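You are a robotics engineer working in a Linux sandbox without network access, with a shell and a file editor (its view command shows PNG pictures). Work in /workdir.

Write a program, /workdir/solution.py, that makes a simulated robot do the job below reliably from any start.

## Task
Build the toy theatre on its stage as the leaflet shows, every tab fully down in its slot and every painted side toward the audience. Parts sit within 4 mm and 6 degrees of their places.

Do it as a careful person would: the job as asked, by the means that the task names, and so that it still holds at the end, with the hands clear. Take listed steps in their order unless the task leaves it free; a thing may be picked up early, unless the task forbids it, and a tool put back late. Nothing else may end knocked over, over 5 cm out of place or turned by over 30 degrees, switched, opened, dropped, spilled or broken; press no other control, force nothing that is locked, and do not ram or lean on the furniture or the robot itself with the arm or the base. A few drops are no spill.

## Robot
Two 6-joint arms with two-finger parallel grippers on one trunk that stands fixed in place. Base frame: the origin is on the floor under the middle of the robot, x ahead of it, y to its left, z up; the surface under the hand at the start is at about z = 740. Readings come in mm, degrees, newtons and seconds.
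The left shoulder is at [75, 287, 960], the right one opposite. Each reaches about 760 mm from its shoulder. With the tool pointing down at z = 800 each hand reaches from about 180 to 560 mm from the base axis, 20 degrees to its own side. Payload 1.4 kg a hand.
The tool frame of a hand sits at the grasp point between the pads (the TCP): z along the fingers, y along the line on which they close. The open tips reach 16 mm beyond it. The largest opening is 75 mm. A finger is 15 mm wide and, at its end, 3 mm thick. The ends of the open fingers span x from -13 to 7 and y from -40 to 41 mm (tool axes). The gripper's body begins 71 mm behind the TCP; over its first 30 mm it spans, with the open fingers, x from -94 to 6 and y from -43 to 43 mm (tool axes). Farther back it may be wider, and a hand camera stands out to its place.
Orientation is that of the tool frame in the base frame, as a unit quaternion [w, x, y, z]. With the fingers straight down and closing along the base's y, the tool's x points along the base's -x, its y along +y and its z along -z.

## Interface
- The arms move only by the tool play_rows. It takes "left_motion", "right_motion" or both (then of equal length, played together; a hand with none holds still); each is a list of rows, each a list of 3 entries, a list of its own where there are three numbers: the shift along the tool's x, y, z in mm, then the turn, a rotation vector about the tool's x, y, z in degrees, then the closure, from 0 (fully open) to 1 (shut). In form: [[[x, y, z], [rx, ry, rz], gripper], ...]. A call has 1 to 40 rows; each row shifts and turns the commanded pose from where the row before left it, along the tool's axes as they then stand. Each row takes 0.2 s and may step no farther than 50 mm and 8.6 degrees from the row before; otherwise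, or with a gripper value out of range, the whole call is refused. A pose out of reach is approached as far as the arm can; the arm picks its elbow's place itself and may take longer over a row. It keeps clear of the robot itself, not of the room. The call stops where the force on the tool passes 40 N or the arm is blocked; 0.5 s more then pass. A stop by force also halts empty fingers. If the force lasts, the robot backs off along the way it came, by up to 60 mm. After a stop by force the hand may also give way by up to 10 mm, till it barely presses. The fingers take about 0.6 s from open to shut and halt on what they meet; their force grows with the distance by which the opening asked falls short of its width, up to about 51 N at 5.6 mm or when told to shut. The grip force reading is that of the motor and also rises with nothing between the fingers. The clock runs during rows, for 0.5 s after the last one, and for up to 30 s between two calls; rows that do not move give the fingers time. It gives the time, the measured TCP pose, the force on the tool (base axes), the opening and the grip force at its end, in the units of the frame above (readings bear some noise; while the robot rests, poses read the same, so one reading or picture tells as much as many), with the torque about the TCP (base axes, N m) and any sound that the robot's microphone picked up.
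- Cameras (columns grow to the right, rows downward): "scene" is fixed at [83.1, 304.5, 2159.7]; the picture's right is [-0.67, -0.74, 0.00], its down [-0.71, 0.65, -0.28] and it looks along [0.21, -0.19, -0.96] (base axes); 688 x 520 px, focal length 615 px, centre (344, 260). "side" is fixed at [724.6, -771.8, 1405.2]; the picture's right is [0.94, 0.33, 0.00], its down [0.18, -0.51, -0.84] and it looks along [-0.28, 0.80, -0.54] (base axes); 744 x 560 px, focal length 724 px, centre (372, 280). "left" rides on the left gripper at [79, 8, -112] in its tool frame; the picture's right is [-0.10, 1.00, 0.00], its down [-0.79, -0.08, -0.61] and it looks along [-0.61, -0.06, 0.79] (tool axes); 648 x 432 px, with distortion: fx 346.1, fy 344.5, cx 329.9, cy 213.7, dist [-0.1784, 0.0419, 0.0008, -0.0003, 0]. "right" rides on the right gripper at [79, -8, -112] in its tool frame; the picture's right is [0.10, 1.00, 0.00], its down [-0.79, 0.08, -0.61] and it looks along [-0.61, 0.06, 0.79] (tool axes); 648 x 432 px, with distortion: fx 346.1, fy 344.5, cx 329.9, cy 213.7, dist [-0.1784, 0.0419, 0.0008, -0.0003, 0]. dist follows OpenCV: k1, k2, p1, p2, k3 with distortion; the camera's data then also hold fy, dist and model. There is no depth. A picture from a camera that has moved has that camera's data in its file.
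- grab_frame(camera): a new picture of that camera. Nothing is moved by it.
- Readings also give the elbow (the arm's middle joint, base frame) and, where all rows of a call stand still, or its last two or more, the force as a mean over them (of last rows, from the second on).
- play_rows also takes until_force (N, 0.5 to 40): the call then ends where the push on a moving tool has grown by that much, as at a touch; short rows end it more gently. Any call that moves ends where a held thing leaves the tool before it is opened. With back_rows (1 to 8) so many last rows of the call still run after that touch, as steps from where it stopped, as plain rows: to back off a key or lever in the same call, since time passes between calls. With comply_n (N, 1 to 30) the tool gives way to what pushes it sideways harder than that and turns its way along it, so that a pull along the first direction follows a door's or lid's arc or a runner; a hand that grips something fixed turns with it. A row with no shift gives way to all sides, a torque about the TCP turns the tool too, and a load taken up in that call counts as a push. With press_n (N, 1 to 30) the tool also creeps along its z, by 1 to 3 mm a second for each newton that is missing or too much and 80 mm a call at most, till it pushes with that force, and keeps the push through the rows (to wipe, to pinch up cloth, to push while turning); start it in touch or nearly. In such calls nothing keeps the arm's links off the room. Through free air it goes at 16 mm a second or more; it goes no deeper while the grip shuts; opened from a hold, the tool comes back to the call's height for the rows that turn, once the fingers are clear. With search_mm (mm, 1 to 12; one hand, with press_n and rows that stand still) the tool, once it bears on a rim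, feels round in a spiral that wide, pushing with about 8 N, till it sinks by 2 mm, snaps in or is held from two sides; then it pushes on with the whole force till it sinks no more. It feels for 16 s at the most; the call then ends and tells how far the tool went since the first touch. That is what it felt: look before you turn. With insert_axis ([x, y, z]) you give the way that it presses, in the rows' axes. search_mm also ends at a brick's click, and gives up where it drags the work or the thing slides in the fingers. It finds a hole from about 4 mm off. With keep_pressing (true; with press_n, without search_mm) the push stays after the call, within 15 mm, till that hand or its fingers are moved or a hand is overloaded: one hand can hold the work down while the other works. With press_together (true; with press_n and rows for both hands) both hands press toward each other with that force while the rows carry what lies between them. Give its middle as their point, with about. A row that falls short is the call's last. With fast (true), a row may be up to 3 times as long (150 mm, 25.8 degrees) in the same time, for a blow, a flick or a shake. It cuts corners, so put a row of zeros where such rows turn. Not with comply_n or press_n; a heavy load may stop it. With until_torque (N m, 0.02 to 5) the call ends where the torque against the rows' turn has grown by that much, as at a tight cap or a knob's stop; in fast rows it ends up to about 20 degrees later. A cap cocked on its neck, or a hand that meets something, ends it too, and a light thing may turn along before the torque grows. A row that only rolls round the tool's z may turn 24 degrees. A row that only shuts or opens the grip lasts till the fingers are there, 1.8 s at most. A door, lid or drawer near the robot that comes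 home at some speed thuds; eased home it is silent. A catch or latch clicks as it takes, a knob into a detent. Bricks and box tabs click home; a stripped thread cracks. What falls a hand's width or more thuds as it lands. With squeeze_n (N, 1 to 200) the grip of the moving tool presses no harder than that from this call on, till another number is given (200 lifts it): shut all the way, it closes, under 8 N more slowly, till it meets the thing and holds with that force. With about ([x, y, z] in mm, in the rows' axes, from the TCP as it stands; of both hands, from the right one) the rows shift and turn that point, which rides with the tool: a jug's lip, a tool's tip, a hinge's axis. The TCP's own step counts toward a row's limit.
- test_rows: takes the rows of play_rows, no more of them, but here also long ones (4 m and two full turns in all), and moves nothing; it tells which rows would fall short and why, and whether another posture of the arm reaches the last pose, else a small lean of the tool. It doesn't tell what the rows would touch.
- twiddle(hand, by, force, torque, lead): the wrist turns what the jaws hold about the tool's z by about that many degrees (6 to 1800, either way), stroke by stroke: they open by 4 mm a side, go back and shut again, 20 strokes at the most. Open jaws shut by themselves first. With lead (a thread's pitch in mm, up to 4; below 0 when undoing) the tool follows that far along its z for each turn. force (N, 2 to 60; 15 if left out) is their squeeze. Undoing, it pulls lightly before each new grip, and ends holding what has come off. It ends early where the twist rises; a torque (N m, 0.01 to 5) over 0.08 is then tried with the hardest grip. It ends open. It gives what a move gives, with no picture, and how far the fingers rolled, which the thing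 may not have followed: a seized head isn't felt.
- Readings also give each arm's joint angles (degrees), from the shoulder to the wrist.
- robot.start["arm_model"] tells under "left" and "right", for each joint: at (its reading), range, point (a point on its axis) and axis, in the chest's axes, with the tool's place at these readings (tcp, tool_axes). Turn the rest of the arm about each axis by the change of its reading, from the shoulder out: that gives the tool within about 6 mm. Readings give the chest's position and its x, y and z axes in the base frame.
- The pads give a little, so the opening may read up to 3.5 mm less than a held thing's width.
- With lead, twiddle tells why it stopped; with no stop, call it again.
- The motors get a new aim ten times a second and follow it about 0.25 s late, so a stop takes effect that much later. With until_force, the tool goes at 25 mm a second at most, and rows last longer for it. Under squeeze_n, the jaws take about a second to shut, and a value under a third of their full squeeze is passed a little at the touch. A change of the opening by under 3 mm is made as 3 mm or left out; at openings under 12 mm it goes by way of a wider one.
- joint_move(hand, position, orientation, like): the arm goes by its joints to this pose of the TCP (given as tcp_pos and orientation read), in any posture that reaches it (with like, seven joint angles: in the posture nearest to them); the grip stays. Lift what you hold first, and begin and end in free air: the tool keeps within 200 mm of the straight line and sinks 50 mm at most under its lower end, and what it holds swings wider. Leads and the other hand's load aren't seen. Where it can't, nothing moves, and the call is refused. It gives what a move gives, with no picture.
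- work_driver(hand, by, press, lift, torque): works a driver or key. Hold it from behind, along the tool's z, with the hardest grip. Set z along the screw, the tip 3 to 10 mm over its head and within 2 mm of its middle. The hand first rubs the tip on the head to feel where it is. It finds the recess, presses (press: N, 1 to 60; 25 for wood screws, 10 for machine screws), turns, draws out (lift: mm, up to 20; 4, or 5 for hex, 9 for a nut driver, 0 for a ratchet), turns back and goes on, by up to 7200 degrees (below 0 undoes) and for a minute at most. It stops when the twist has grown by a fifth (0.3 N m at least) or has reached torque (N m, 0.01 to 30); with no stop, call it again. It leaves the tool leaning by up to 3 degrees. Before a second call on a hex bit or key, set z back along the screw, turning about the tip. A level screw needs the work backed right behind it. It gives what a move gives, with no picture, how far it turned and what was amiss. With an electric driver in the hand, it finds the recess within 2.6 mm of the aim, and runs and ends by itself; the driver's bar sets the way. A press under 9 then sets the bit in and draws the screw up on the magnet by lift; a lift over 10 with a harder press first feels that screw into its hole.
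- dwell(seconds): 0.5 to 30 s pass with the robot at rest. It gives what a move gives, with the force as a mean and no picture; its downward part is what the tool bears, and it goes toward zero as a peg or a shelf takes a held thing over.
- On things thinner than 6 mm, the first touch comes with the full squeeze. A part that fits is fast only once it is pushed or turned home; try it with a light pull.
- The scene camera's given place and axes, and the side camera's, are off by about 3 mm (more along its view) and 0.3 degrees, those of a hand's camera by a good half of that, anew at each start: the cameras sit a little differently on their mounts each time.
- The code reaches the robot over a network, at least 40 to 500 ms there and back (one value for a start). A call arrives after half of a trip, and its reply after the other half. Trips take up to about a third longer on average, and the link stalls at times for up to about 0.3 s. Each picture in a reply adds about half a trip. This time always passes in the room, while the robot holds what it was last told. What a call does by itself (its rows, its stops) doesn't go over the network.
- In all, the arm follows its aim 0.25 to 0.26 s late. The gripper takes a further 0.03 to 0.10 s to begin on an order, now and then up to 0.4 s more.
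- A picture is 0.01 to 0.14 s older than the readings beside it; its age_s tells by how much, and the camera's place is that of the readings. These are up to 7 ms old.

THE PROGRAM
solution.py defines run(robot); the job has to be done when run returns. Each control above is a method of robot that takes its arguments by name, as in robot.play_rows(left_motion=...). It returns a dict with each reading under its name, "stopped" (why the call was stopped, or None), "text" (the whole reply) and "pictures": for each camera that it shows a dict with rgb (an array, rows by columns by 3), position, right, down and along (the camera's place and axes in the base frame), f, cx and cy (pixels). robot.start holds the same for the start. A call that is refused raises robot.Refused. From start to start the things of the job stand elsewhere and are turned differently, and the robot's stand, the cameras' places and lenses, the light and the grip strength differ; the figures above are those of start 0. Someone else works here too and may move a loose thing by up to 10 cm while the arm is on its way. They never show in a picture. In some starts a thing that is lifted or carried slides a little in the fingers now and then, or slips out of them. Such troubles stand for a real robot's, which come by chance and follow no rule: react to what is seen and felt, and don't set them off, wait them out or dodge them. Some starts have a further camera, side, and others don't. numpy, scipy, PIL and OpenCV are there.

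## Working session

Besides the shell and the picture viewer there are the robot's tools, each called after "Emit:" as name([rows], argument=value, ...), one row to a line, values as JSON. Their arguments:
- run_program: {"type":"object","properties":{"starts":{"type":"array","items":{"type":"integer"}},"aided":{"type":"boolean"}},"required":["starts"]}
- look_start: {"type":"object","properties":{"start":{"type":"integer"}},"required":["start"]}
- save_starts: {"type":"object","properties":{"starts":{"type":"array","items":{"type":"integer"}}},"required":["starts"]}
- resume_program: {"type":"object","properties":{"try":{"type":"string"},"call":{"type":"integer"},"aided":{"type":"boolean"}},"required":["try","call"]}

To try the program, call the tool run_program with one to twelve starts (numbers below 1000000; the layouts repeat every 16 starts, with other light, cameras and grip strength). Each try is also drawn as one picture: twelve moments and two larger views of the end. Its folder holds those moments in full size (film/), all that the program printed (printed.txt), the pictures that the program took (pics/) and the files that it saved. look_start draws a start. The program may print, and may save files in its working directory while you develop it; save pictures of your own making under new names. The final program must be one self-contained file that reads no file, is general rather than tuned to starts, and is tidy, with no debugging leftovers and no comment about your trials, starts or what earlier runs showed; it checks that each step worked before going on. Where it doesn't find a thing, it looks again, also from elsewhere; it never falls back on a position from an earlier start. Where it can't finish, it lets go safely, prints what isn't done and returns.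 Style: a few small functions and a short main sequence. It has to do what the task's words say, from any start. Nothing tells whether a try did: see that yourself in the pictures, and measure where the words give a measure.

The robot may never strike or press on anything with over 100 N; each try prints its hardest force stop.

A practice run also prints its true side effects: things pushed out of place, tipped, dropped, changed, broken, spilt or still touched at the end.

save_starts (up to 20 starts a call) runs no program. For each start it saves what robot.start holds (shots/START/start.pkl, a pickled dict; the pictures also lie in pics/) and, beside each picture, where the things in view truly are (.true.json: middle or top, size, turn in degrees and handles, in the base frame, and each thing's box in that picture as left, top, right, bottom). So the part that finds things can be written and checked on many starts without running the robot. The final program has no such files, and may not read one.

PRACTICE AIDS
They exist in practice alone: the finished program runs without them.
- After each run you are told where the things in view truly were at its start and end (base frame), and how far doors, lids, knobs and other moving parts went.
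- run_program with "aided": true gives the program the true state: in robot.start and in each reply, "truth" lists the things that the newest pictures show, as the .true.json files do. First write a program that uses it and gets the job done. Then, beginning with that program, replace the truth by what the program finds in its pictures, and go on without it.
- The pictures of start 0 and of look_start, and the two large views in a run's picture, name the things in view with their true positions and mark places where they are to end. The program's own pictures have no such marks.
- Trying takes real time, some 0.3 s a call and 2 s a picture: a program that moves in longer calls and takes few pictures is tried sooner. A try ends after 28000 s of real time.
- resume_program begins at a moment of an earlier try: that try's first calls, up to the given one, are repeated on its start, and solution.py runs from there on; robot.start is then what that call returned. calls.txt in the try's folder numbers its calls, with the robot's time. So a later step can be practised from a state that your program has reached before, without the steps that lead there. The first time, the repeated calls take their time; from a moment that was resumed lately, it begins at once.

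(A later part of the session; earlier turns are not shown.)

```bash
cd /workdir && sed -n 420,830p core.py
```

```text
    def scores(self, body, grid, blur):
        """How well the body's edges lie on those of the picture after each of a grid of moves."""
        samples = self.edges(body)
        samples = samples[::len(samples) // 400 + 1]
        image = cv2.GaussianBlur(np.log(np.maximum(self.image, 0) + 25), (0, 0), 0.8)
        du, dv = cv2.Sobel(image, -1, 1, 0, scale=1 / 8), cv2.Sobel(image, -1, 0, 1, scale=1 / 8)
        uu, uv, vv = [(a * b).sum(2) for a, b in ((du, du), (du, dv), (dv, dv))]
        usable = ~self.outside & (self.robot_nearness() < 1 / 150)
        T = inv(self.pose) @ body.pose
        normals = self.outward(T, samples)[1]
        sectors = np.rint(np.arctan2(normals[:, 1], normals[:, 0]) / (np.pi / 8)).astype(int) % 8
        moves, scores = (T @ grid).astype(np.float32), np.zeros(len(grid))
        for sector in np.unique(sectors):
            c, s = np.cos(sector * np.pi / 4), np.sin(sector * np.pi / 4)
            response = np.maximum(float(c) * (uu - vv) + float(2 * s) * uv, 0) / (uu + vv + 0.0015)
            response = cv2.GaussianBlur(response ** 2, (0, 0), blur)
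            response = (response - cv2.blur(response, (21, 21))) * usable
            for sample in samples[sectors == sector]:
                local = moves[:, :3, :3] @ sample[:3].astype(np.float32) + moves[:, :3, 3]
                scores += self.lookup(response, self.project(local)) * np.sqrt(sample[10])
        return scores


def search(views, body, grid, blur=1.2, count=3):
    """Some distinct places, each a move of the grid away, where the body fits the views; the best comes first."""
    grid = body.pivot @ grid @ inv(body.pivot)
    scores, corners, found = sum(view.scores(body, grid, blur) for view in views), grid[:, :3] @ np.r_[body.low, 1], []
    for _ in range(count):
        found.append(body.place @ grid[scores.argmax()])
        scores[norm(corners - corners[scores.argmax()], axis=1) < 2.5] = -np.inf
    return found


class Fit:
    """Moves a body till its edges lie on those in the views; spread says how far it may go about its pivot."""

    def __init__(self, views, body, spread):
        start = body.place @ body.pivot
        for reaches in ((5, 3.5), (2.5, 2, 2)):
            edges = [(view, view.edges(body)) for view in views]
            for reach in reaches:
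                seen = [(view, samples, *view.measure(inv(view.pose) @ body.pose, samples, reach))
                        for view, samples in edges if len(samples)]
                for _ in range(4):
                    self.step(body, seen, reach / 5, twist(inv(start) @ body.place @ body.pivot), np.array(spread, float))
        self.place = body.place

    def step(self, body, seen, tolerance, off, spread):
        H, g = np.diag(spread ** -2), off / spread ** 2
        self.count, total = 0, 1e-6
        for view, samples, pixels, normals, found in seen:
            T, points = inv(view.pose) @ body.pose @ body.pivot, apply(inv(body.pivot), samples[:, :3])
            local = apply(T, points)
            misses = ((view.project(local) - pixels) * normals).sum(1)
            pull = np.c_[normals, -(normals * local[:, :2]).sum(1) / local[:, 2]] * (view.f / local[:, 2:]) @ T[:3, :3]
            J = np.c_[pull, np.radians(np.cross(points, pull))]
            weights = found * samples[:, 10] / (tolerance ** 2 + misses ** 2) / 4
            H, g = H + J.T * weights @ J, g + J.T @ (weights * misses)
            self.count += samples[found & (np.abs(misses) < 0.8), 10].sum()
            total += samples[:, 10].sum()
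        move = -np.linalg.solve(H, g)
        body.place = body.place @ body.pivot @ pose(move[:3], move[3:]) @ inv(body.pivot)
        self.share, self.merit = self.count / total, 0.7 * self.count - 0.4 * total


def find(views, body, spread, searches, needed, enough=1.0):
    """Fits a body to the views from its believed place, then from ever wider searches till enough of its edges agree."""
    before, best = body.place, None
    for grid in [None] + searches:
        body.place = before
        for body.place in [before] if grid is None else search(views, body, grid):
            fit = Fit(views, body, spread)
            fit.merit += sum(view.scores(body, pose()[None], 0.6)[0] for view in views) + 4 * (grid is None)
            best = fit if best is None or fit.merit > best.merit else best
        if best.count > needed and best.share > (enough if grid is None else enough - 0.15):
            break
    if best.count < needed or best.share < 0.5:
        body.place = before
        raise Trouble(f"the {body.name} is not seen where it should be")
    body.place = best.place
    return best


# ---------------------------------------------------------------- the arms' geometry

JOINTS = [0, 1, 3, 4, 5, 6]
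UPPER_ARM, FOREARM, WRIST, HAND = 264.0, (-60.0, 0, 245.0), 74.0, (44.0, 0, 166.3)
OPENING = 75.0
DOWN = turn_y(180)


def links(q, side):
    """Frames of the shoulder, elbow, the three wrist joints and the tool; side is 1 (left) or -1."""
    shoulder = pose((60, 300 * side, 960), (0, 0, -side * q[0])) @ pose((20, 0, 0), (0, q[1], 0))
    elbow = shoulder @ pose((0, 0, UPPER_ARM), (0, q[2], 0))
    pitch = elbow @ pose(FOREARM, (0, q[3], 0))
    yaw = pitch @ pose((0, 0, WRIST), (side * (90 - q[4]), 0, 0))
    return shoulder, elbow, pitch, yaw, yaw @ turn_z(-side * q[5]) @ pose(HAND)


def joints(T, side):
    """Joint angles for a tool pose, and the reach in mm that is left over."""
    R = T[:3, :3]
    wrist = T[:3, 3] - R @ HAND - (60, 300 * side, 960)
    heading = np.arctan2(wrist[1], wrist[0])
    c, s = np.cos(heading), np.sin(heading)
    R = np.array([[c, s, 0], [-s, c, 0], [0, 0, 1]]) @ R
    pitch = np.arctan2(R[0, 2], R[2, 2]) % (2 * np.pi)
    c, s = np.cos(pitch), np.sin(pitch)
    roll = np.arctan2(s * R[2, 1] - c * R[0, 1], c * R[0, 0] - s * R[2, 0])
    out, up = np.hypot(wrist[0], wrist[1]) - 20 - WRIST * s, wrist[2] - WRIST * c
    span, forearm = np.hypot(out, up), np.hypot(FOREARM[0], FOREARM[2])
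    bend = np.arccos(min(1, max(-1, (span ** 2 - UPPER_ARM ** 2 - forearm ** 2) / (2 * UPPER_ARM * forearm))))
    shoulder = np.arctan2(out, up) - np.arctan2(forearm * np.sin(bend), UPPER_ARM + forearm * np.cos(bend))
    elbow = bend + np.arctan2(-FOREARM[0], FOREARM[2])
    q = [-side * heading, shoulder, elbow, pitch - shoulder - elbow, np.pi / 2 + side * np.arcsin(R[1, 2]), -side * roll]
    return np.degrees(q), UPPER_ARM + forearm - span


def finger_points():
    """Points on the inner and outer faces of a finger whose pad lies in the plane y = 0."""
    points = []
    for z in (16, 8, 0, -9, -18, -27, -36, -45, -54):
        back = np.interp(-z, (-16, 37, 54), (-5, -55, -92))
        thick = np.interp(-z, (-16, 13, 50), (2.6, 7.6, 24.5))
        for x in np.linspace(7, back, int((7 - back) / 10) + 2):
            points += [(x, y, z, 0) for y in np.linspace(max(0, -z / 16), thick, int(thick / 12) + 2)]
    return np.array(points)


FINGER = finger_points()
HAND_BODY = np.array([(x, y, -74, 13) for x in range(-86, -5, 16) for y in (-30, -15, 0, 15, 30)] + [(-82, 0, -96, 16)]
                     + [(-44, 0, z, 30) for z in range(-105, -181, -25)] + [(x, 0, -122, 8) for x in range(-5, 70, 10)]
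                     + [(86, y, -120, 16) for y in (-11, 0, 11)], float)


def moved(T, spheres):
    return np.c_[apply(T, spheres[:, :3]), spheres[:, 3]]


def hand_spheres(opening):
    finger = FINGER + (0, opening / 2, 0, 0)
    carriages = [(x, y * (opening / 2 + 14), -62, 10) for x in range(-83, 0, 16) for y in (1, -1)]
    return np.vstack([finger, finger * (1, -1, 1, 1), carriages, HAND_BODY])


def limb(start, end):
    return np.c_[np.linspace(start, end, 7), np.full(7, 38)]


def between(these, those):
    """The gap between two sets of spheres."""
    return (cdist(these[:, :3], those[:, :3]) - these[:, 3:] - those[:, 3]).min()


def fold_room(q, side):
    """How far the hand is from coming too near its own upper arm."""
    shoulder, elbow, _, _, tool = links(q, side)
    return between(moved(tool, HAND_BODY), limb(apply(shoulder, (0, 0, -40)), elbow[:3, 3])) - 10


def arm_spheres(q, side, opening):
    """The arm as spheres (x, y, z, radius) in the base frame."""
    shoulder, elbow, pitch, _, tool = links(q, side)
    limbs = limb(apply(shoulder, (0, 0, 70)), elbow[:3, 3]), limb(apply(elbow, (-60, 0, 0)), pitch[:3, 3])
    motor = np.array([(-50, 0, WRIST, 32), (-72, 0, WRIST, 34), (-45, 0, 40, 25)], float)
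    return np.vstack([moved(tool, hand_spheres(opening)), moved(pitch, motor), *limbs])


# ---------------------------------------------------------------- moving an arm

FRICTION = np.array([0.25, 0.7, 0.55, 0.35, 0.35, 0.45])   # by how much each joint trails its command


class Arm:
    """One arm. Its joint angles and poses are the true ones as far as known: readings plus offsets."""

    def __init__(self, robot, name, side):
        self.robot, self.name, self.side = robot, name, side
        self.limits = np.array(robot.start["arm_model"][name]["range"], float)[JOINTS]
        self.offsets, self.trim, self.way, self.eye = np.zeros(6), np.zeros(6), np.zeros(6), None
        self.read(robot.start)
        self.command, self.asked, self.aim, self.landings, self.stance = self.reading, self.opening, None, 0, None
        self.eye = inv(self.reading) @ camera_pose(robot.start["pictures"][name])

    def read(self, reply):
        """Takes the joint angles from a reply, refined by the tool's position, which is given more finely."""
        q = np.array(reply[self.name + "_joint angles"])[JOINTS]
        at = links(q, self.side)[-1][:3, 3]
        J = np.array([links(q + 0.1 * step, self.side)[-1][:3, 3] - at for step in np.eye(6)]).T / 0.1
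        self.motors = q + np.linalg.pinv(J, 0.02) @ (reply[self.name + "_tcp_pos"] - at)
        self.opening = reply[self.name + "_grip_width"]
        self.adjust(self.offsets, self.eye)

    def adjust(self, offsets, eye):
        self.offsets, self.eye = offsets, eye
        self.q = self.motors + offsets
        self.pose, self.reading = links(self.q, self.side)[-1], links(self.motors, self.side)[-1]

    def spheres(self):
        return arm_spheres(self.q, self.side, self.opening)

    def solve(self, T, spare=2.0):
        """Joint angles for a tool pose, or None if it isn't within reach with so much to spare."""
        q, slack = joints(T, self.side)
        room = np.minimum(q - self.offsets - self.limits[:, 0], self.limits[:, 1] - q + self.offsets).min()
        return q if slack > spare and room > 2 + spare / 3 and slack < 390 else None

    def need(self, T):
        q = self.solve(T, 0.5)
        if q is None:
            raise Trouble("a place is out of reach")
        return q

    def above(self, T, height):
        """The tool pose so far above this one, or as far as the arm reaches."""
        return next((raised(T, h) for h in np.arange(height, 0, -2) if self.solve(raised(T, h), 0.5) is not None), T)

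    def send(self, steps, end):
        """Plays steps that lead the command to this end; returns why the arm stopped early, if it did."""
        rows = [[step[:3].tolist(), step[3:].tolist(), float(np.clip(1 - self.asked / OPENING, 0, 1))] for step in steps]
        for first in range(0, len(rows), 40):
            reply = self.robot.play_rows(**{self.name + "_motion": rows[first:first + 40]})
            self.read(reply)
            reason = reply["stopped"] or next((key for key in reply if "out of reach" in key), None)
            if reason:
                self.command = self.reading
                if "other arm" in str(reply.get(reason)):
                    raise Trouble("the other arm is in the way")
                return reason
        self.command = end

    def play(self, commands):
        """Commands these joint angles, one to a row."""
        steps, T = [], self.command
        for q in commands:
            goal = links(np.clip(q - self.offsets, self.limits[:, 0] + 0.5, self.limits[:, 1] - 0.5), self.side)[-1]
            move = twist(inv(T) @ goal)
            for left in range(int(max(norm(move[:3]) / 48, norm(move[3:]) / 8.3)) + 1, 0, -1):
                steps.append(twist(inv(T) @ goal) / left)
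                T = T @ pose(steps[-1][:3], steps[-1][3:])
        return self.send(steps, T)

    def follow(self, path):
        """Runs along joint angles, commanding each joint ahead by its friction."""
        commands, previous = [], self.q
        for q in path:
            self.way = np.clip(self.way + (q - previous) / 0.15, -1, 1)
            commands.append(q + self.way * FRICTION)
            previous = q
        return self.play(commands)

    def catch_up(self):
        """The robot's command slowly drifts from the one kept here; the joints' lag after a free move tells how."""
        lag = twist(inv(self.command) @ links(self.motors + self.way * FRICTION, self.side)[-1])
        self.command = self.command @ pose(lag[:3] / 4, lag[3:] / 12)

    def relax(self):
        """Stops pressing, so that the hand does not jump when it lets go."""
        self.way = np.zeros(6)
        self.play([self.q] * 2)

    def line(self, start, end, step):
        """Joint angles along a straight line between tool poses."""
        move = twist(inv(start) @ end)
        count = int(max(norm(move[:3]), 4 * norm(move[3:])) / step) + 1
        return [self.need(start @ pose(move[:3] * i / count, move[3:] * i / count)) for i in range(1, count + 1)]

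    def glide(self, T, step=8):
        return self.follow(self.line(self.pose, T, step))

    def settle(self, T):
        """Comes down on a pose with every joint sliding, so that friction leaves an error that can be learnt."""
        q, above = self.need(T), self.need(self.above(T, 10))
        again = self.aim is not None and norm(self.aim[0][:3, 3] - T[:3, 3]) < 25
        self.landings = self.landings + 1 if again else 0
        self.trim = self.trim if again else self.trim / 2
        self.way = self.aim[1] if again else np.where(np.abs(q - above) > 0.05, np.sign(q - above), 1)
        lead = FRICTION + self.trim
        self.play([above + self.way * (self.trim - FRICTION - 0.5)] * 3 + [
            above + (q - above) * t + self.way * (lead - max(0, 0.5 - 0.8 * t)) for t in (0.25, 0.5, 0.75, 1)])
        self.trim = np.clip(self.trim - self.way * (self.q - q) / min(1.2 + self.landings, 3.5), -3.5, 3.5)
        self.aim = T, self.way, np.where(np.abs(q - above) > 0.3, FRICTION + self.trim, lead)

    def sink(self, depth):
        """Goes on down from where the arm last settled."""
        T, way, lead = self.aim
        self.aim = raised(T, -depth), way, lead
        return self.play([q + way * lead for q in self.line(T, self.aim[0], 3.5)])

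    def rub(self, radius):
        """Goes round in a small circle, pressing down lightly."""
        centre = raised(self.aim[0], max(0, self.pose[2, 3] - self.aim[0][2, 3] - 5))
        circle = [pose((radius * np.cos(a), radius * np.sin(a), 0)) @ centre for a in np.arange(11) * np.pi / 4]
        self.follow([self.need(T) for T in circle + [centre]])

    def shove(self, T, distance):
        """Goes along x from a pose against a steady load, leading each joint by as much as it has lagged."""
        lead = np.zeros(6)
        for x in [*np.linspace(0, distance, int(abs(distance) / 4) + 2), *[distance] * 5]:
            q = self.need(pose((x, 0, 0)) @ T)
            if self.play([q + lead]):
                break
            lead = np.clip(lead + 0.7 * (q - self.q), -9, 9)
        self.glide(pose((-6 * np.sign(distance), 0, 0)) @ self.pose, 3)

    def grip(self, opening):
        self.asked = opening
        if self.send(np.zeros((3, 6)), self.command):
            self.send(np.zeros((3, 6)), self.command)


# ---------------------------------------------------------------- both arms among the things

BOARD_SPREAD, FLAT_SPREAD = (5, 5, 5, 1, 1, 1.5), (8, 8, 0.5, 0.1, 0.1, 3)
BOARD_SEARCHES = [pose_grid((6, 6, 5, 0, 0, 0), (1, 1, 1, 1, 1, 1)), pose_grid((16, 16, 4, 0, 0, 3), (2, 2, 4, 1, 1, 1)),
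                  pose_grid((50, 50, 0, 0, 0, 8), (2, 2, 1, 1, 1, 2))]
MOVED_SEARCHES = BOARD_SEARCHES + [pose_grid((112, 112, 0, 0, 0, 24), (3.5, 3.5, 1, 1, 1, 2))]
OFFER_SEARCHES = BOARD_SEARCHES[:2] + [pose_grid((6, 6, 6, 0, 25, 0), (1.5, 1.5, 1.5, 1, 1, 1))]
LEVERS = (8, 8, 7, 4, 3, 2)   # mm by which a degree of each joint may move the hand
DIRECTIONS = unit(np.array([way for way in itertools.product((-1, 0, 1), repeat=3) if any(way)]))


def stretch(start, end):
    return np.linspace(start, end, int(np.abs(end - start) @ LEVERS / 22) + 2)[1:]


def eye_pose(position, target, roll):
    """A hand camera's pose that shows the target in the part of the picture that the fingers leave free."""
    along = unit(np.subtract(target, position))
    right = unit(np.cross((0, 0, 1), along))
    T = pose(position)
    T[:3, :3] = np.c_[right, np.cross(along, right), along]
    return T @ turn_z(roll) @ turn_x(-17)


class Cell:
    """The robot and the kit: looking, and getting about without touching anything."""

    def __init__(self, robot):
        self.robot, self.kit, self.scene_error, self.random = robot, Kit(), pose(), np.random.default_rng(0)
        self.arms = {1: Arm(robot, "left", 1), -1: Arm(robot, "right", -1)}
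        self.pulled = {}   # where each board stood before it was pulled

    def view(self, arm=None):
        name = arm.name if arm else "scene"
        picture = self.robot.grab_frame(camera=name)["pictures"][name]
        spheres = np.vstack([each.spheres() for each in self.arms.values()])
        camera = arm.pose @ arm.eye if arm else self.scene_error @ camera_pose(picture)
        return View(picture, camera, self.kit.things + STAND, spheres)

    def locate(self, view, thing, spread=BOARD_SPREAD, searches=BOARD_SEARCHES):
        """Finds a board, or the beam, anew near where it was, if the view can show enough of it."""
        if view.edges(thing)[:, 10].sum() > 50:
            thing.place = thing.place if thing.parent else levelled(thing.place, thing.first[2, 3])
            return find([view], thing, spread, OFFER_SEARCHES if thing.parent else searches, 30, 0.85)

    def anchor(self, view, thing):
        """Corrects the view's own pose by a board, if it can show enough of that."""
        known, fit = thing.place, self.locate(view, thing)
        view.pose, view.spheres = known @ inv(thing.place) @ view.pose, moved(known @ inv(thing.place), view.spheres)
        thing.place = known
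        return fit

    def held(self, arm):
        return next((thing for thing in self.kit.things if thing.parent is arm), None)

    def bulk(self, arm, q, opening, load=True):
        """The arm in this posture, with what it holds, as spheres."""
        spheres, part = arm_spheres(q, arm.side, opening), self.held(arm)
        return np.vstack([spheres, dots(part, links(q, arm.side)[-1] @ part.place)]) if part and load else spheres

    def gap(self, spheres, without):
        return min(thing.distance(spheres) for thing in self.kit.things + self.kit.room if thing is not without)

    def apart(self, arm, spheres):
        """How far these spheres of one arm are from the other arm."""
        other = self.arms[-arm.side]
        return between(*[each[(each[:, 3] > 0) | (np.arange(len(each)) % 4 == 0)]
                         for each in (spheres, self.bulk(other, other.q, other.opening))])

    def clearance(self, arm, q, opening, load=True):
        spheres = self.bulk(arm, q, opening, load)
        return min(40, self.gap(spheres, self.held(arm)), self.apart(arm, spheres) - 15, fold_room(q, arm.side))

    def lift(self, arm, T, opening):
        """Joint angles along the free way straight up from a tool pose."""
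        way = []
        for height in range(0, 181, 15):
            q = arm.solve(raised(T, height), 0.5)
            if q is None or height and self.clearance(arm, q, opening, load=False) < 1:
                break
            way.append(q)
        return way

    def escape(self, arm, opening):
        """Joint angles along which a hemmed-in arm gains room step by step, without coming too near a thing."""
        def gap(q):
            return self.gap(self.bulk(arm, q, opening), self.held(arm))

        way, least = [arm.q], min(gap(arm.q), 5)
        for _ in range(12):
            T = links(way[-1], arm.side)[-1]
            steps = [q for q in (arm.solve(pose(7 * each) @ T) for each in DIRECTIONS) if q is not None and gap(q) >= least]
            way.append(max(way[-1:] + steps, key=lambda q: self.clearance(arm, q, opening)))
        return way

    def waypoints(self, arm, start, end):
        """Some postures above the work, near both ends of a move and between them."""
        poses = [pose(self.random.uniform((-200, -150, 0), (30, 150, 230))) @ links(start + share * (end - start), arm.side)[-1]
                 @ pose(turn=self.random.normal(0, 10, 3)) for share in self.random.choice((0, 0.3, 0.7, 1), 150)]
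```

```bash
cd /workdir && sed -n 830,1290p core.py
```

```text
                 @ pose(turn=self.random.normal(0, 10, 3)) for share in self.random.choice((0, 0.3, 0.7, 1), 150)]
        return [q for q in map(arm.solve, poses + [home(arm.side)]) if q is not None]

    def route(self, arm, T, opening):
        """A way to a tool pose: straight up or else out of a narrow place, across by the joints, and down; or None."""
        up, down = self.lift(arm, arm.pose, opening) or [arm.q], self.lift(arm, T, opening) or [arm.need(T)]
        return self.connect(arm, up, down, opening) or self.connect(arm, self.escape(arm, opening), down, opening)

    def connect(self, arm, up, down, opening):
        """A short and roomy way that begins along one run of postures and ends back along another; or None."""
        def toll(q, wanted):
            room = self.clearance(arm, q, opening)
            return np.inf if room < 4 else max(0, wanted - room) ** 2

        nodes = np.array(up + self.waypoints(arm, up[0], down[0]) + down[::-1])
        rails = [(i, i + 1) for i in [*range(len(up) - 1), *range(len(nodes) - len(down), len(nodes) - 1)]]
        tolls, unchecked = np.array([toll(q, 26) for q in nodes]), {leg: () for leg in rails}
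        lengths = cdist(nodes * LEVERS, nodes * LEVERS) + 60 + tolls + tolls[:, None]
        for leg in rails:
            lengths[leg] = 15
        for wanted in np.linspace(26, 4, 1500):
            before, corners = dijkstra(lengths, indices=0, return_predecessors=True)[1], [len(nodes) - 1]
            while corners[0] > 0:
                corners.insert(0, before[corners[0]])
            if corners[0] < 0:
                return None
            legs = list(zip(corners, corners[1:]))
            found = ((leg, toll(q, wanted)) for leg in legs
                     for q in unchecked.setdefault(leg, iter(self.random.permutation(stretch(*nodes[list(leg)])))))
            leg, extra = next((each for each in found if each[1]), (None, 0))
            if leg is None:
                return [q for i, j in legs for q in ([nodes[j]] if (i, j) in rails else [nodes[i], *stretch(nodes[i], nodes[j]), nodes[j]])]
            lengths[leg] += extra

    def travel(self, arm, T, opening=None):
        """Takes an arm to a tool pose; an idle other arm makes room where it has to."""
        other = self.arms[-arm.side]
        arm.asked = arm.asked if opening is None else opening
        width = max(arm.asked, arm.opening)
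        if not self.held(other) and self.apart(arm, self.bulk(arm, arm.need(T), width)) < 70:
            self.withdraw(other)
        path = self.route(arm, T, width)
        if path is None and not self.held(other) and self.withdraw(other):
            path = self.route(arm, T, width)
        self.go(arm, path)

    def go(self, arm, path):
        stop = arm.follow(path + path[-1:]) if path else "there is no free way"
        if stop:
            raise Trouble(stop)
        arm.catch_up()

    def withdraw(self, arm):
        """Takes an arm home; tells whether it had to move."""
        away = norm(arm.pose[:3, 3] - home(arm.side)[:3, 3]) > 40
        if away:
            self.go(arm, self.route(arm, home(arm.side), arm.opening))
        return away


def home(side):
    return pose((270, 400 * side, 1020), (0, -10, 0)) @ DOWN


# ---------------------------------------------------------------- finding the kit, and the arms' own errors

# x, y, z of the tool over the stage's middle, and its sideways tilt, pitch and roll
SURVEY = [(-70, 60, 210, 0, -10, 0), (-50, 70, 190, 10, 0, -90), (-20, 20, 150, 40, 0, -90), (-90, 40, 110, 5, 0, -90),
          (-60, -20, 150, 10, 0, 80), (-150, 110, 150, 15, -25, -20), (-110, 280, 200, 0, -5, 0),
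          (-60, 330, 190, 0, 0, -90)]


def clear_view(cell):
    """Takes both hands up and out to their sides."""
    for arm in sorted(cell.arms.values(), key=lambda arm: -arm.side * arm.pose[1, 3]):
        goal = home(arm.side)
        up = [q for q in (arm.solve(raised(arm.pose, h)) for h in np.arange(0, 1020 - arm.pose[2, 3], 20)) if q is not None]
        start = up[-1] if up else arm.q
        arm.follow(up + list(np.linspace(start, arm.need(goal), int(np.abs(start - arm.need(goal)).max() / 4) + 2)))
        x, y, z, w = Rotation.from_matrix(goal[:3, :3]).as_quat()
        arm.read(cell.robot.joint_move(hand=arm.name, position=goal[:3, 3].tolist(), orientation=[w, x, y, z]))
        arm.command = goal


def find_stage(cell):
    kit = cell.kit
    for _ in range(3):
        view = cell.view()
        kit.lay_out(pose((450, 0, STAGE_TOP)))
        kit.stage.place = search([view], kit.stage, pose_grid((170, 260, 0, 0, 0, 8), (4, 4, 1, 1, 1, 2)), 1.5)[0]
        fit = Fit([view], kit.stage, FLAT_SPREAD)
        if fit.share > 0.5:
            return kit.lay_out(levelled(kit.stage.place, STAGE_TOP))
    raise Trouble("the stage is not seen")


def sighting(cell, arm, thing):
    """The arm's joint readings and its camera's pose as seen from a board, or None."""
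    view, known = cell.view(arm), thing.place
    pivot = inv(known) @ view.pose
    thing.place = search([view], thing, pivot @ pose_grid((0, 0, 0, 9, 9, 6), (1, 1, 1, 0.5, 0.5, 1.5)) @ inv(pivot), 2)[0]
    Fit([view], thing, (20, 20, 20, 5, 5, 5))
    fit = Fit([view], thing, (20, 20, 20, 5, 5, 5))
    seen, thing.place = known @ inv(thing.place) @ view.pose, known
    return (arm, arm.motors, inv(cell.kit.stage.place) @ seen) if fit.count > 80 and fit.share > 0.7 else None


def survey_pose(cell, arm, x, y, z, tilt, pitch, roll):
    """A tool pose over the arm's own side of the kit, drawn back till it is within reach."""
    T = cell.kit.stage.place @ pose((x, y * arm.side, z)) @ turn_x(-tilt * arm.side) @ turn_y(pitch) @ turn_z(roll * arm.side)
    for back in range(0, 170, 20):
        q = arm.solve(pose((-back, 0, 0)) @ T @ DOWN, 20)
        if q is not None and cell.clearance(arm, q, 20) > 30:
            return pose((-back, 0, 0)) @ T @ DOWN


def calibrate(cell):
    """Looks at the boards from several postures, and works out the joints' offsets and the cameras' places."""
    kit, sightings = cell.kit, []
    stage, eyes = kit.stage.place, {side: arm.eye for side, arm in cell.arms.items()}

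    def stage_at(x):
        return turn_z(x[4]) @ stage @ pose(x[:3], (0, 0, x[3]))

    def errors_of(arm, x):
        own = x[5:17] if arm.side > 0 else x[17:]
        return own[:6], pose(own[6:9], own[9:]) @ eyes[arm.side]

    def misfit(x):
        misses = [x / np.r_[6, 6, 4, 0.5, 2, np.tile([2.5] * 6 + [1.6] * 3 + [0.2] * 3, 2)]]
        for arm, q, seen in sightings:
            offsets, eye = errors_of(arm, x)
            miss = twist(inv(stage_at(x) @ seen) @ links(q + offsets, arm.side)[-1] @ eye) / (1, 1, 1, 0.2, 0.2, 0.2)
            misses.append(miss / (1 + miss @ miss / 30) ** 0.25)
        return np.concatenate(misses)

    for side, arm in cell.arms.items():
        for numbers in SURVEY:
            T = survey_pose(cell, arm, *numbers)
            if T is not None:
                cell.travel(arm, T, 20)
                sightings += filter(None, [sighting(cell, arm, kit.racks[side] if numbers[1] > 200 else kit.stage)])
                found = least_squares(misfit, np.zeros(29)).x
                for each in cell.arms.values():
                    each.adjust(*errors_of(each, found))
                kit.lay_out(stage_at(found))
        if sum(each is arm for each, _, _ in sightings) < 3:
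            raise Trouble("a hand camera does not find the stage")
        cell.withdraw(arm)
    cell.scene_error = kit.stage.place @ inv(stage)


def spot_beam(kit, view):
    """Finds the lying beam in the scene picture as a red bar."""
    grid = kit.stage.first @ pose((-120, 0, 5)) @ pose_grid((180, 400, 0, 0, 0, 45), (4, 8, 1, 1, 1, 3))
    probes = [(x, y, -0.5 if x else 1) for x in (-26, 0, 26) for y in range(-120, 121, 20)] + [(0, 146, -1), (0, -146, -1)]
    scores = 0
    for x, y, weight in probes:
        red, green, blue = view.colours(grid[:, :3, :3] @ (x, y, 0) + grid[:, :3, 3])
        scores += weight * np.clip((red - 2 * green + blue) / (red + green + blue), 0, 0.25)
    if scores.max() < 0.7:
        raise Trouble("the beam is not seen")
    kit.lay_beam(kit.lying(grid[scores.argmax()]))


def overview(cell):
    """With the hands out of the way, finds again in the scene picture what lies loose."""
    for arm in cell.arms.values():
        if not cell.held(arm):
            cell.withdraw(arm)
    view = cell.view()
    for thing in cell.kit.boards:
        cell.locate(view, thing, FLAT_SPREAD, MOVED_SEARCHES)
    if cell.kit.beam.parent is None:
        spot_beam(cell.kit, view)
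    return view


def swags(view, T):
    """How clearly (up to 1) the front of a beam in this pose shows the row of swags on its upper half."""
    bands = []
    for heights in ((13, 15, 17), (3, 4.5, 6)):
        green = np.log(view.colours(apply(T, [[(-11, y, z) for y in range(-120, 120)] for z in heights]))[1])
        ripple = cv2.blur(green, (5, 1)) - cv2.blur(green, (SWAG, 1))
        limit = np.quantile(np.abs(ripple), 0.8)
        bands.append(ripple.clip(-limit, limit))
    upper, lower = [(band[:, SWAG:] * band[:, :-SWAG]).mean() for band in bands]
    return (upper - max(lower, 0)) / (np.square(bands).mean((1, 2)).max() + 1e-9)


def beam_evidence(view, T):
    """How well a view bears out a pose of the beam: swags on its front, none on its back, a dark slot on top."""
    camera, evidence = apply(inv(T), view.pose[:3, 3]), 0
    if unit(camera - (-11, 0, 12))[0] < -0.25:
        evidence += swags(view, T) - 0.28
    if unit(camera - (11, 0, 12))[0] > 0.25:
        evidence -= max(swags(view, T @ turn_z(180)) - 0.28, 0)
    if unit(camera - (0, 0, 24))[2] > 0.25:
        slot, beside = [view.colours(apply(T, [(0, y + at, 24) for y in range(-10, 11)])) for at in (0, 40)]
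        evidence += min(np.log(beside[0].mean() / slot[0].mean()), 0.6) - 0.2
    return evidence


def read_beam(cell, view):
    """Fits the beam to a view as lying on each of its faces, either way round; tells whether one of these is borne out."""
    beam, best, spot = cell.kit.beam, 0.06, cell.kit.beam.place
    found = None
    for attitude in ATTITUDES:
        cell.kit.lay_beam(spot @ beam.middle @ attitude @ inv(beam.middle))
        with contextlib.suppress(Trouble):
            if cell.locate(view, beam) and beam_evidence(view, beam.place) > best:
                best, found = beam_evidence(view, beam.place), levelled(beam.place, beam.first[2, 3])
    cell.kit.lay_beam(spot if found is None else found)
    return found is not None


def inspect_beam(cell):
    """Looks at the lying beam from near, to tell which of its faces is which."""
    def worth(view):
        way = unit(view.pose[:3, 3] - centre)
        side = np.sign(way[0]) * 11.0
        points = [centre + unit(beam.place[:3, 1]) * y + (side, 0, z) for y in range(-110, 111, 20) for z in (-8, 11)]
        labels = view.lookup(view.render(), view.project(apply(inv(view.pose), points)))
        return np.mean((labels - 1) // 10 == view.things.index(beam)) ** 2 * min(1, 2.5 * norm(np.cross(way, beam.place[:3, 1])[2]))

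    beam = cell.kit.beam
    centre, arm = (beam.place @ beam.middle)[:3, 3], cell.arms[1 if beam.place[1, 3] > 0 else -1]
    for azimuths in ((0, 30, -30), (180, 150, 210)):
        posts = viewpoints(cell, arm, centre, (280, 340, 400), azimuths, (55, 68), (0, 90, -90, 45, -45))
        if take_post(cell, arm, posts, worth) > 0.5 and read_beam(cell, cell.view(arm)):
            return
        cell.withdraw(arm)
    raise Trouble("neither the beam's slot nor its pattern is seen")


def survey(cell):
    clear_view(cell)
    find_stage(cell)
    calibrate(cell)
    overview(cell)
    inspect_beam(cell)


# ---------------------------------------------------------------- choosing grips and viewpoints

PINCH = pose((-1, 0, 5))   # the middle of the pads, in the tool's frame


def outlook(cell, arm, T):
    """How many edge samples of the nearest board the hand's own camera has in its picture."""
    thing = min(cell.kit.boards, key=lambda thing: norm(thing.pose[:3, 3] - T[:3, 3]))
    x, y, z = apply(inv(T @ arm.eye) @ thing.pose, thing.samples[thing.samples[:, 2] > -0.1, :3]).T
    return ((np.abs(x) < z) & (y > -0.62 * z) & (y < 0.2 * z)).sum()


def exits(part, G):
    """Tool poses in the part's frame, nearest first, to which the open hand can slide off it from this grip."""
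    fingers, found = hand_spheres(0), []
    for angle in (0, 30, -30, 60, -60):
        way = apply(turn_y(angle), (0, 0, -1))
        away = (G @ pose(way * distance) for distance in range(20, 151, 10))
        found += itertools.islice((E for E in away if part.distance(moved(part.pose @ E, fingers)) > 13), 1)
    return sorted(found, key=lambda E: norm((E - G)[:3, 3]) - 0.5 * (part.pose @ E)[2, 3])


class Stance:
    """How well (cost) a hand fits at a part in some place, how wide it may open there, and where it comes and goes."""

    def __init__(self, cell, arm, part, place, G):
        def room(q):
            spheres = arm_spheres(q, arm.side, self.opening)
            return min(cell.gap(spheres, part), between(spheres, part.parent.spheres()) - 8 if offered else np.inf)

        self.arm, self.grip, self.cost, T = arm, G, np.inf, place @ G
        offered = isinstance(part.parent, Arm) and np.allclose(place, part.pose)
        postures = [arm.solve(T, 8), arm.solve(raised(T, 15), 5), arm.solve(raised(T, 36), 1)]
        if any(q is None or fold_room(q, arm.side) < 10 for q in postures):
            return
        for extra in (26, 18, 12, 7):
            self.opening = part.thickness + extra
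            gap = min(map(room, postures))
            if gap > 1.5 + extra / 10:
                break
        else:
            return
        for self.exit in exits(part, G):
            way = [arm.solve(place @ E, 3) for E in (self.exit, (self.exit + G) / 2)]
            if all(q is not None and room(q) > min(gap, 5) for q in way):
                slack, seen = joints(raised(T, 20), arm.side)[1], outlook(cell, arm, raised(T, 20))
                self.cost = 40 / extra + 8 / min(gap, 8) + 100 / slack + 300 / (seen + 20) + norm((self.exit - G)[:3, 3]) / 50
                return


def grips(part, holds):
    """Tool poses in the part's frame that take it by its faces at these holds, each with a cost."""
    found = []
    for hold, facing, tilt in itertools.product(holds, (90, -90), range(-80, 81, 10)):
        G = hold @ turn_x(tilt) @ turn_z(facing) @ DOWN @ inv(PINCH)
        if part.distance(moved(part.pose @ G, HAND_BODY)) > 8:
            found.append((G, (tilt / 35) ** 2 + abs(hold[1, 3]) / 25))
    return sorted(found, key=lambda grip: grip[1])


def lean(part):
    """How a hand leans, in the part's frame, to get past the robot's shelf; the closing fingers then tip the part."""
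    pinch = pose((part.pose @ part.middle)[:3, 3] + (0, 0, 5))
    angle = 0 if part.parent else np.clip(0.65 * (232 - pinch[0, 3]), 0, 25)
    return inv(part.pose) @ raised(pinch, angle / 3.3) @ turn_y(angle) @ inv(pinch) @ part.pose


def best_grip(cell, part, start, end, holds=None, arms=None):
    """The least cost at which one hand takes a part from one pose to another, and its stances at both."""
    least, best, tip = np.inf, None, lean(part) if np.allclose(start, part.pose) else pose()
    arms = arms or [arm for arm in cell.arms.values() if arm is not part.parent]
    for (G, cost), arm in itertools.product(grips(part, holds or part.holds), arms):
        if cost < least - 9 and all(arm.solve(T @ G, 8) is not None for T in (start @ tip, end)):
            stances = Stance(cell, arm, part, start, tip @ G), Stance(cell, arm, part, end, G)
            cost += sum(stance.cost for stance in stances) - arm.side * (end @ G)[1, 0]
            if cost < least:
                least, best = cost, stances
    return least, best


def free_slots(kit, part):
    for holder in kit.boards:
        for slot, thickness, length in holder.slots:
            taken = any(thing.parent is holder and norm(thing.place[:2, 3] - slot[:2, 3]) < 10 for thing in kit.things)
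            if thickness == part.tab[0] and length >= part.tab[1] and not taken:
                yield holder, slot


def fits(cell, part, place):
    """Whether the hand that holds a part, just as it holds it, has room to set it down at this pose."""
    stance = Stance(cell, part.parent, part, place, inv(part.place))
    if stance.cost < np.inf:
        part.parent.stance = stance
    return stance.cost < np.inf


def next_move(cell, part):
    """Cost, seat and stances for taking a part to its goal, or to a free slot from which another grip can go on."""
    seat = cell.kit.goal(part)
    goal = seat[0].pose @ seat[1]
    cost, stances = best_grip(cell, part, part.pose, goal)
    best = cost, seat, stances
    for holder, slot in free_slots(cell.kit, part) if cost > 21 else ():
        cost, stances = best_grip(cell, part, part.pose, holder.pose @ slot)
        if cost < best[0] - 9:
            cost += best_grip(cell, part, holder.pose @ slot, goal)[0] + 8 * (holder is not cell.kit.stage)
            best = min(best, (cost, (holder, slot), stances), key=lambda move: move[0])
    return best


def viewpoints(cell, arm, target, distances, azimuths, elevations, rolls):
    """Free tool poses from which an arm's camera looks at a point; azimuths go from the front to the arm's side."""
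    for distance, azimuth, elevation in itertools.product(distances, azimuths, elevations):
        turn = turn_z(cell.random.normal(-azimuth * arm.side, 4)) @ turn_y(cell.random.normal(elevation, 2))
        way = apply(turn, (-distance, 0, 0))
        for roll in rolls:
            T = eye_pose(target + way, target, roll * arm.side) @ inv(arm.eye)
            q = arm.solve(T, 10)
            if q is not None and cell.clearance(arm, q, arm.opening) > 25 and cell.apart(arm, cell.bulk(arm, q, arm.opening)) > 70:
                yield T
                break


def take_post(cell, arm, posts, worth):
    """Takes a hand to the one of these poses whose view is worth most, unless its present view will do; tells the worth."""
    def rating(q):
        view.pose = links(q, arm.side)[-1] @ arm.eye
        view.spheres = np.vstack([arm_spheres(q, arm.side, arm.opening), cell.arms[-arm.side].spheres()])
        return worth(view)

    view = View(cell.robot.start["pictures"][arm.name], pose(), cell.kit.things + STAND, None)
    if rating(arm.q) < 0.8:
        ranked = sorted(posts, key=lambda T: np.abs(arm.need(T) - arm.q).sum() / 3000 - rating(arm.need(T)))
        path = next(filter(None, (cell.route(arm, T, arm.opening) for T in ranked[:6])), None)
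        if path:
            cell.go(arm, path)
    return rating(arm.q)


def post_watcher(cell, watcher, part, base):
    """Takes the idle hand to where its camera sees the held part and the board under it."""
    def worth(view):
        own, ground = view.edges(part), view.edges(base)
        upright, low = np.abs(own[:, 5]) > 0.5, own[:, 2] < part.low[2] + 45
        way = apply(inv(part.pose), view.pose[:3, 3])
        seen = min((upright & low).sum() * part.spacing / 48, (~upright).sum() * part.spacing / 60, ground[:, 10].sum() / 120, 1)
        return seen * min(1, 270 / norm(way)) * min(1, 1.4 * abs(unit(way)[0]))

    target = apply(part.pose, (0, 0, 5 + part.high[2] / 4))
    take_post(cell, watcher, viewpoints(cell, watcher, target, (210, 270, 340, 420), (-40, -15, 10, 30, 50, 65, 85),
                                        (15, 30, 45), (0, 35, -35)), worth)
# ---------------------------------------------------------------- taking and setting parts

IN_HAND, IN_SLOT, ON_PEGS = (1.5, 0.4, 1.5, 0.3, 1.5, 0.4), (1, 1, 1.5, 1, 1, 1), (0.7, 0.7, 1.5, 0.7, 0.02, 0.4)
HAND_SEARCHES = [pose_grid((9, 0, 9, 0, 10, 0), (1, 1, 1, 1, 1, 1)), pose_grid((21, 0, 21, 0, 30, 0), (1.5, 1, 1.5, 1, 1, 1))]
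SLOT_SEARCHES = [pose_grid((1, 1, 0, 0, 4, 0), (0.5, 1, 1, 1, 0.25, 1)), raised(pose_grid((0, 3, 6, 20, 3, 0), (1, 1, 1, 1, 0.5, 1)), 6)]
PEG_SEARCHES = [raised(pose_grid((2, 2, 6, 3, 0, 0), (1, 1, 1, 0.5, 1, 1)), 5)]
NUDGES = [(0, 0), (0, 0), (1.2, 0), (-1.2, 0), (0, 1.2), (0, -1.2), (2.2, 0), (-2.2, 0)]


def approach(cell, part, stance):
    """Puts the open fingers on both sides of a part, after a look from just off it."""
    arm = stance.arm
    for _ in range(3):
        believed = part.pose
        cell.travel(arm, believed @ stance.exit, stance.opening)
        cell.locate(cell.view(arm), part.base)
        if norm(((part.pose - believed) @ stance.grip)[:3, 3]) < 9:
            arm.glide(raised(part.pose @ stance.grip, 12))
            return arm.settle(part.pose @ stance.grip)
    raise Trouble("the hand does not come to lie over it")


def leave(stance):
    """Opens the fingers and slides them off a part."""
    stance.arm.relax()
    stance.arm.grip(stance.opening)
    stance.arm.glide(stance.arm.pose @ inv(stance.grip) @ stance.exit, 6)


def grasp(cell, part, stances):
    arm, pinch = stances[0].arm, stances[1].grip @ PINCH
    approach(cell, part, stances[0])
    arm.grip(0)
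    if not gripped(arm, part):
        leave(stances[0])
        raise Trouble("the fingers have missed it")
    x, _, z, _, turn, _ = twist(inv(arm.pose @ PINCH) @ part.pose @ pinch)
    part.put(arm, PINCH @ pose((x, 0, z), (0, turn, 0)) @ inv(pinch), pinch)
    arm.stance = stances[1]


def pick(cell, part, stances):
    """Takes a part up, or over from the other hand."""
    arm, giver = stances[0].arm, part.parent
    grasp(cell, part, stances)
    if isinstance(giver, Arm):
        leave(giver.stance)
        cell.withdraw(giver)
    else:
        arm.glide(raised(arm.pose, TAB + 12), 4)
    check_hold(arm, part)


def gripped(arm, part):
    return 0.4 * part.thickness < arm.opening < part.thickness + 2


def check_hold(arm, part):
    if not gripped(arm, part):
        raise Trouble("it has left the fingers")


def measure(views, part):
    """Finds how a part sits in its slot, or the beam on its pegs."""
    find(views, part, *((ON_PEGS, PEG_SEARCHES) if part.name == "beam" else (IN_SLOT, SLOT_SEARCHES)), 12)
    part.unseen = False
```

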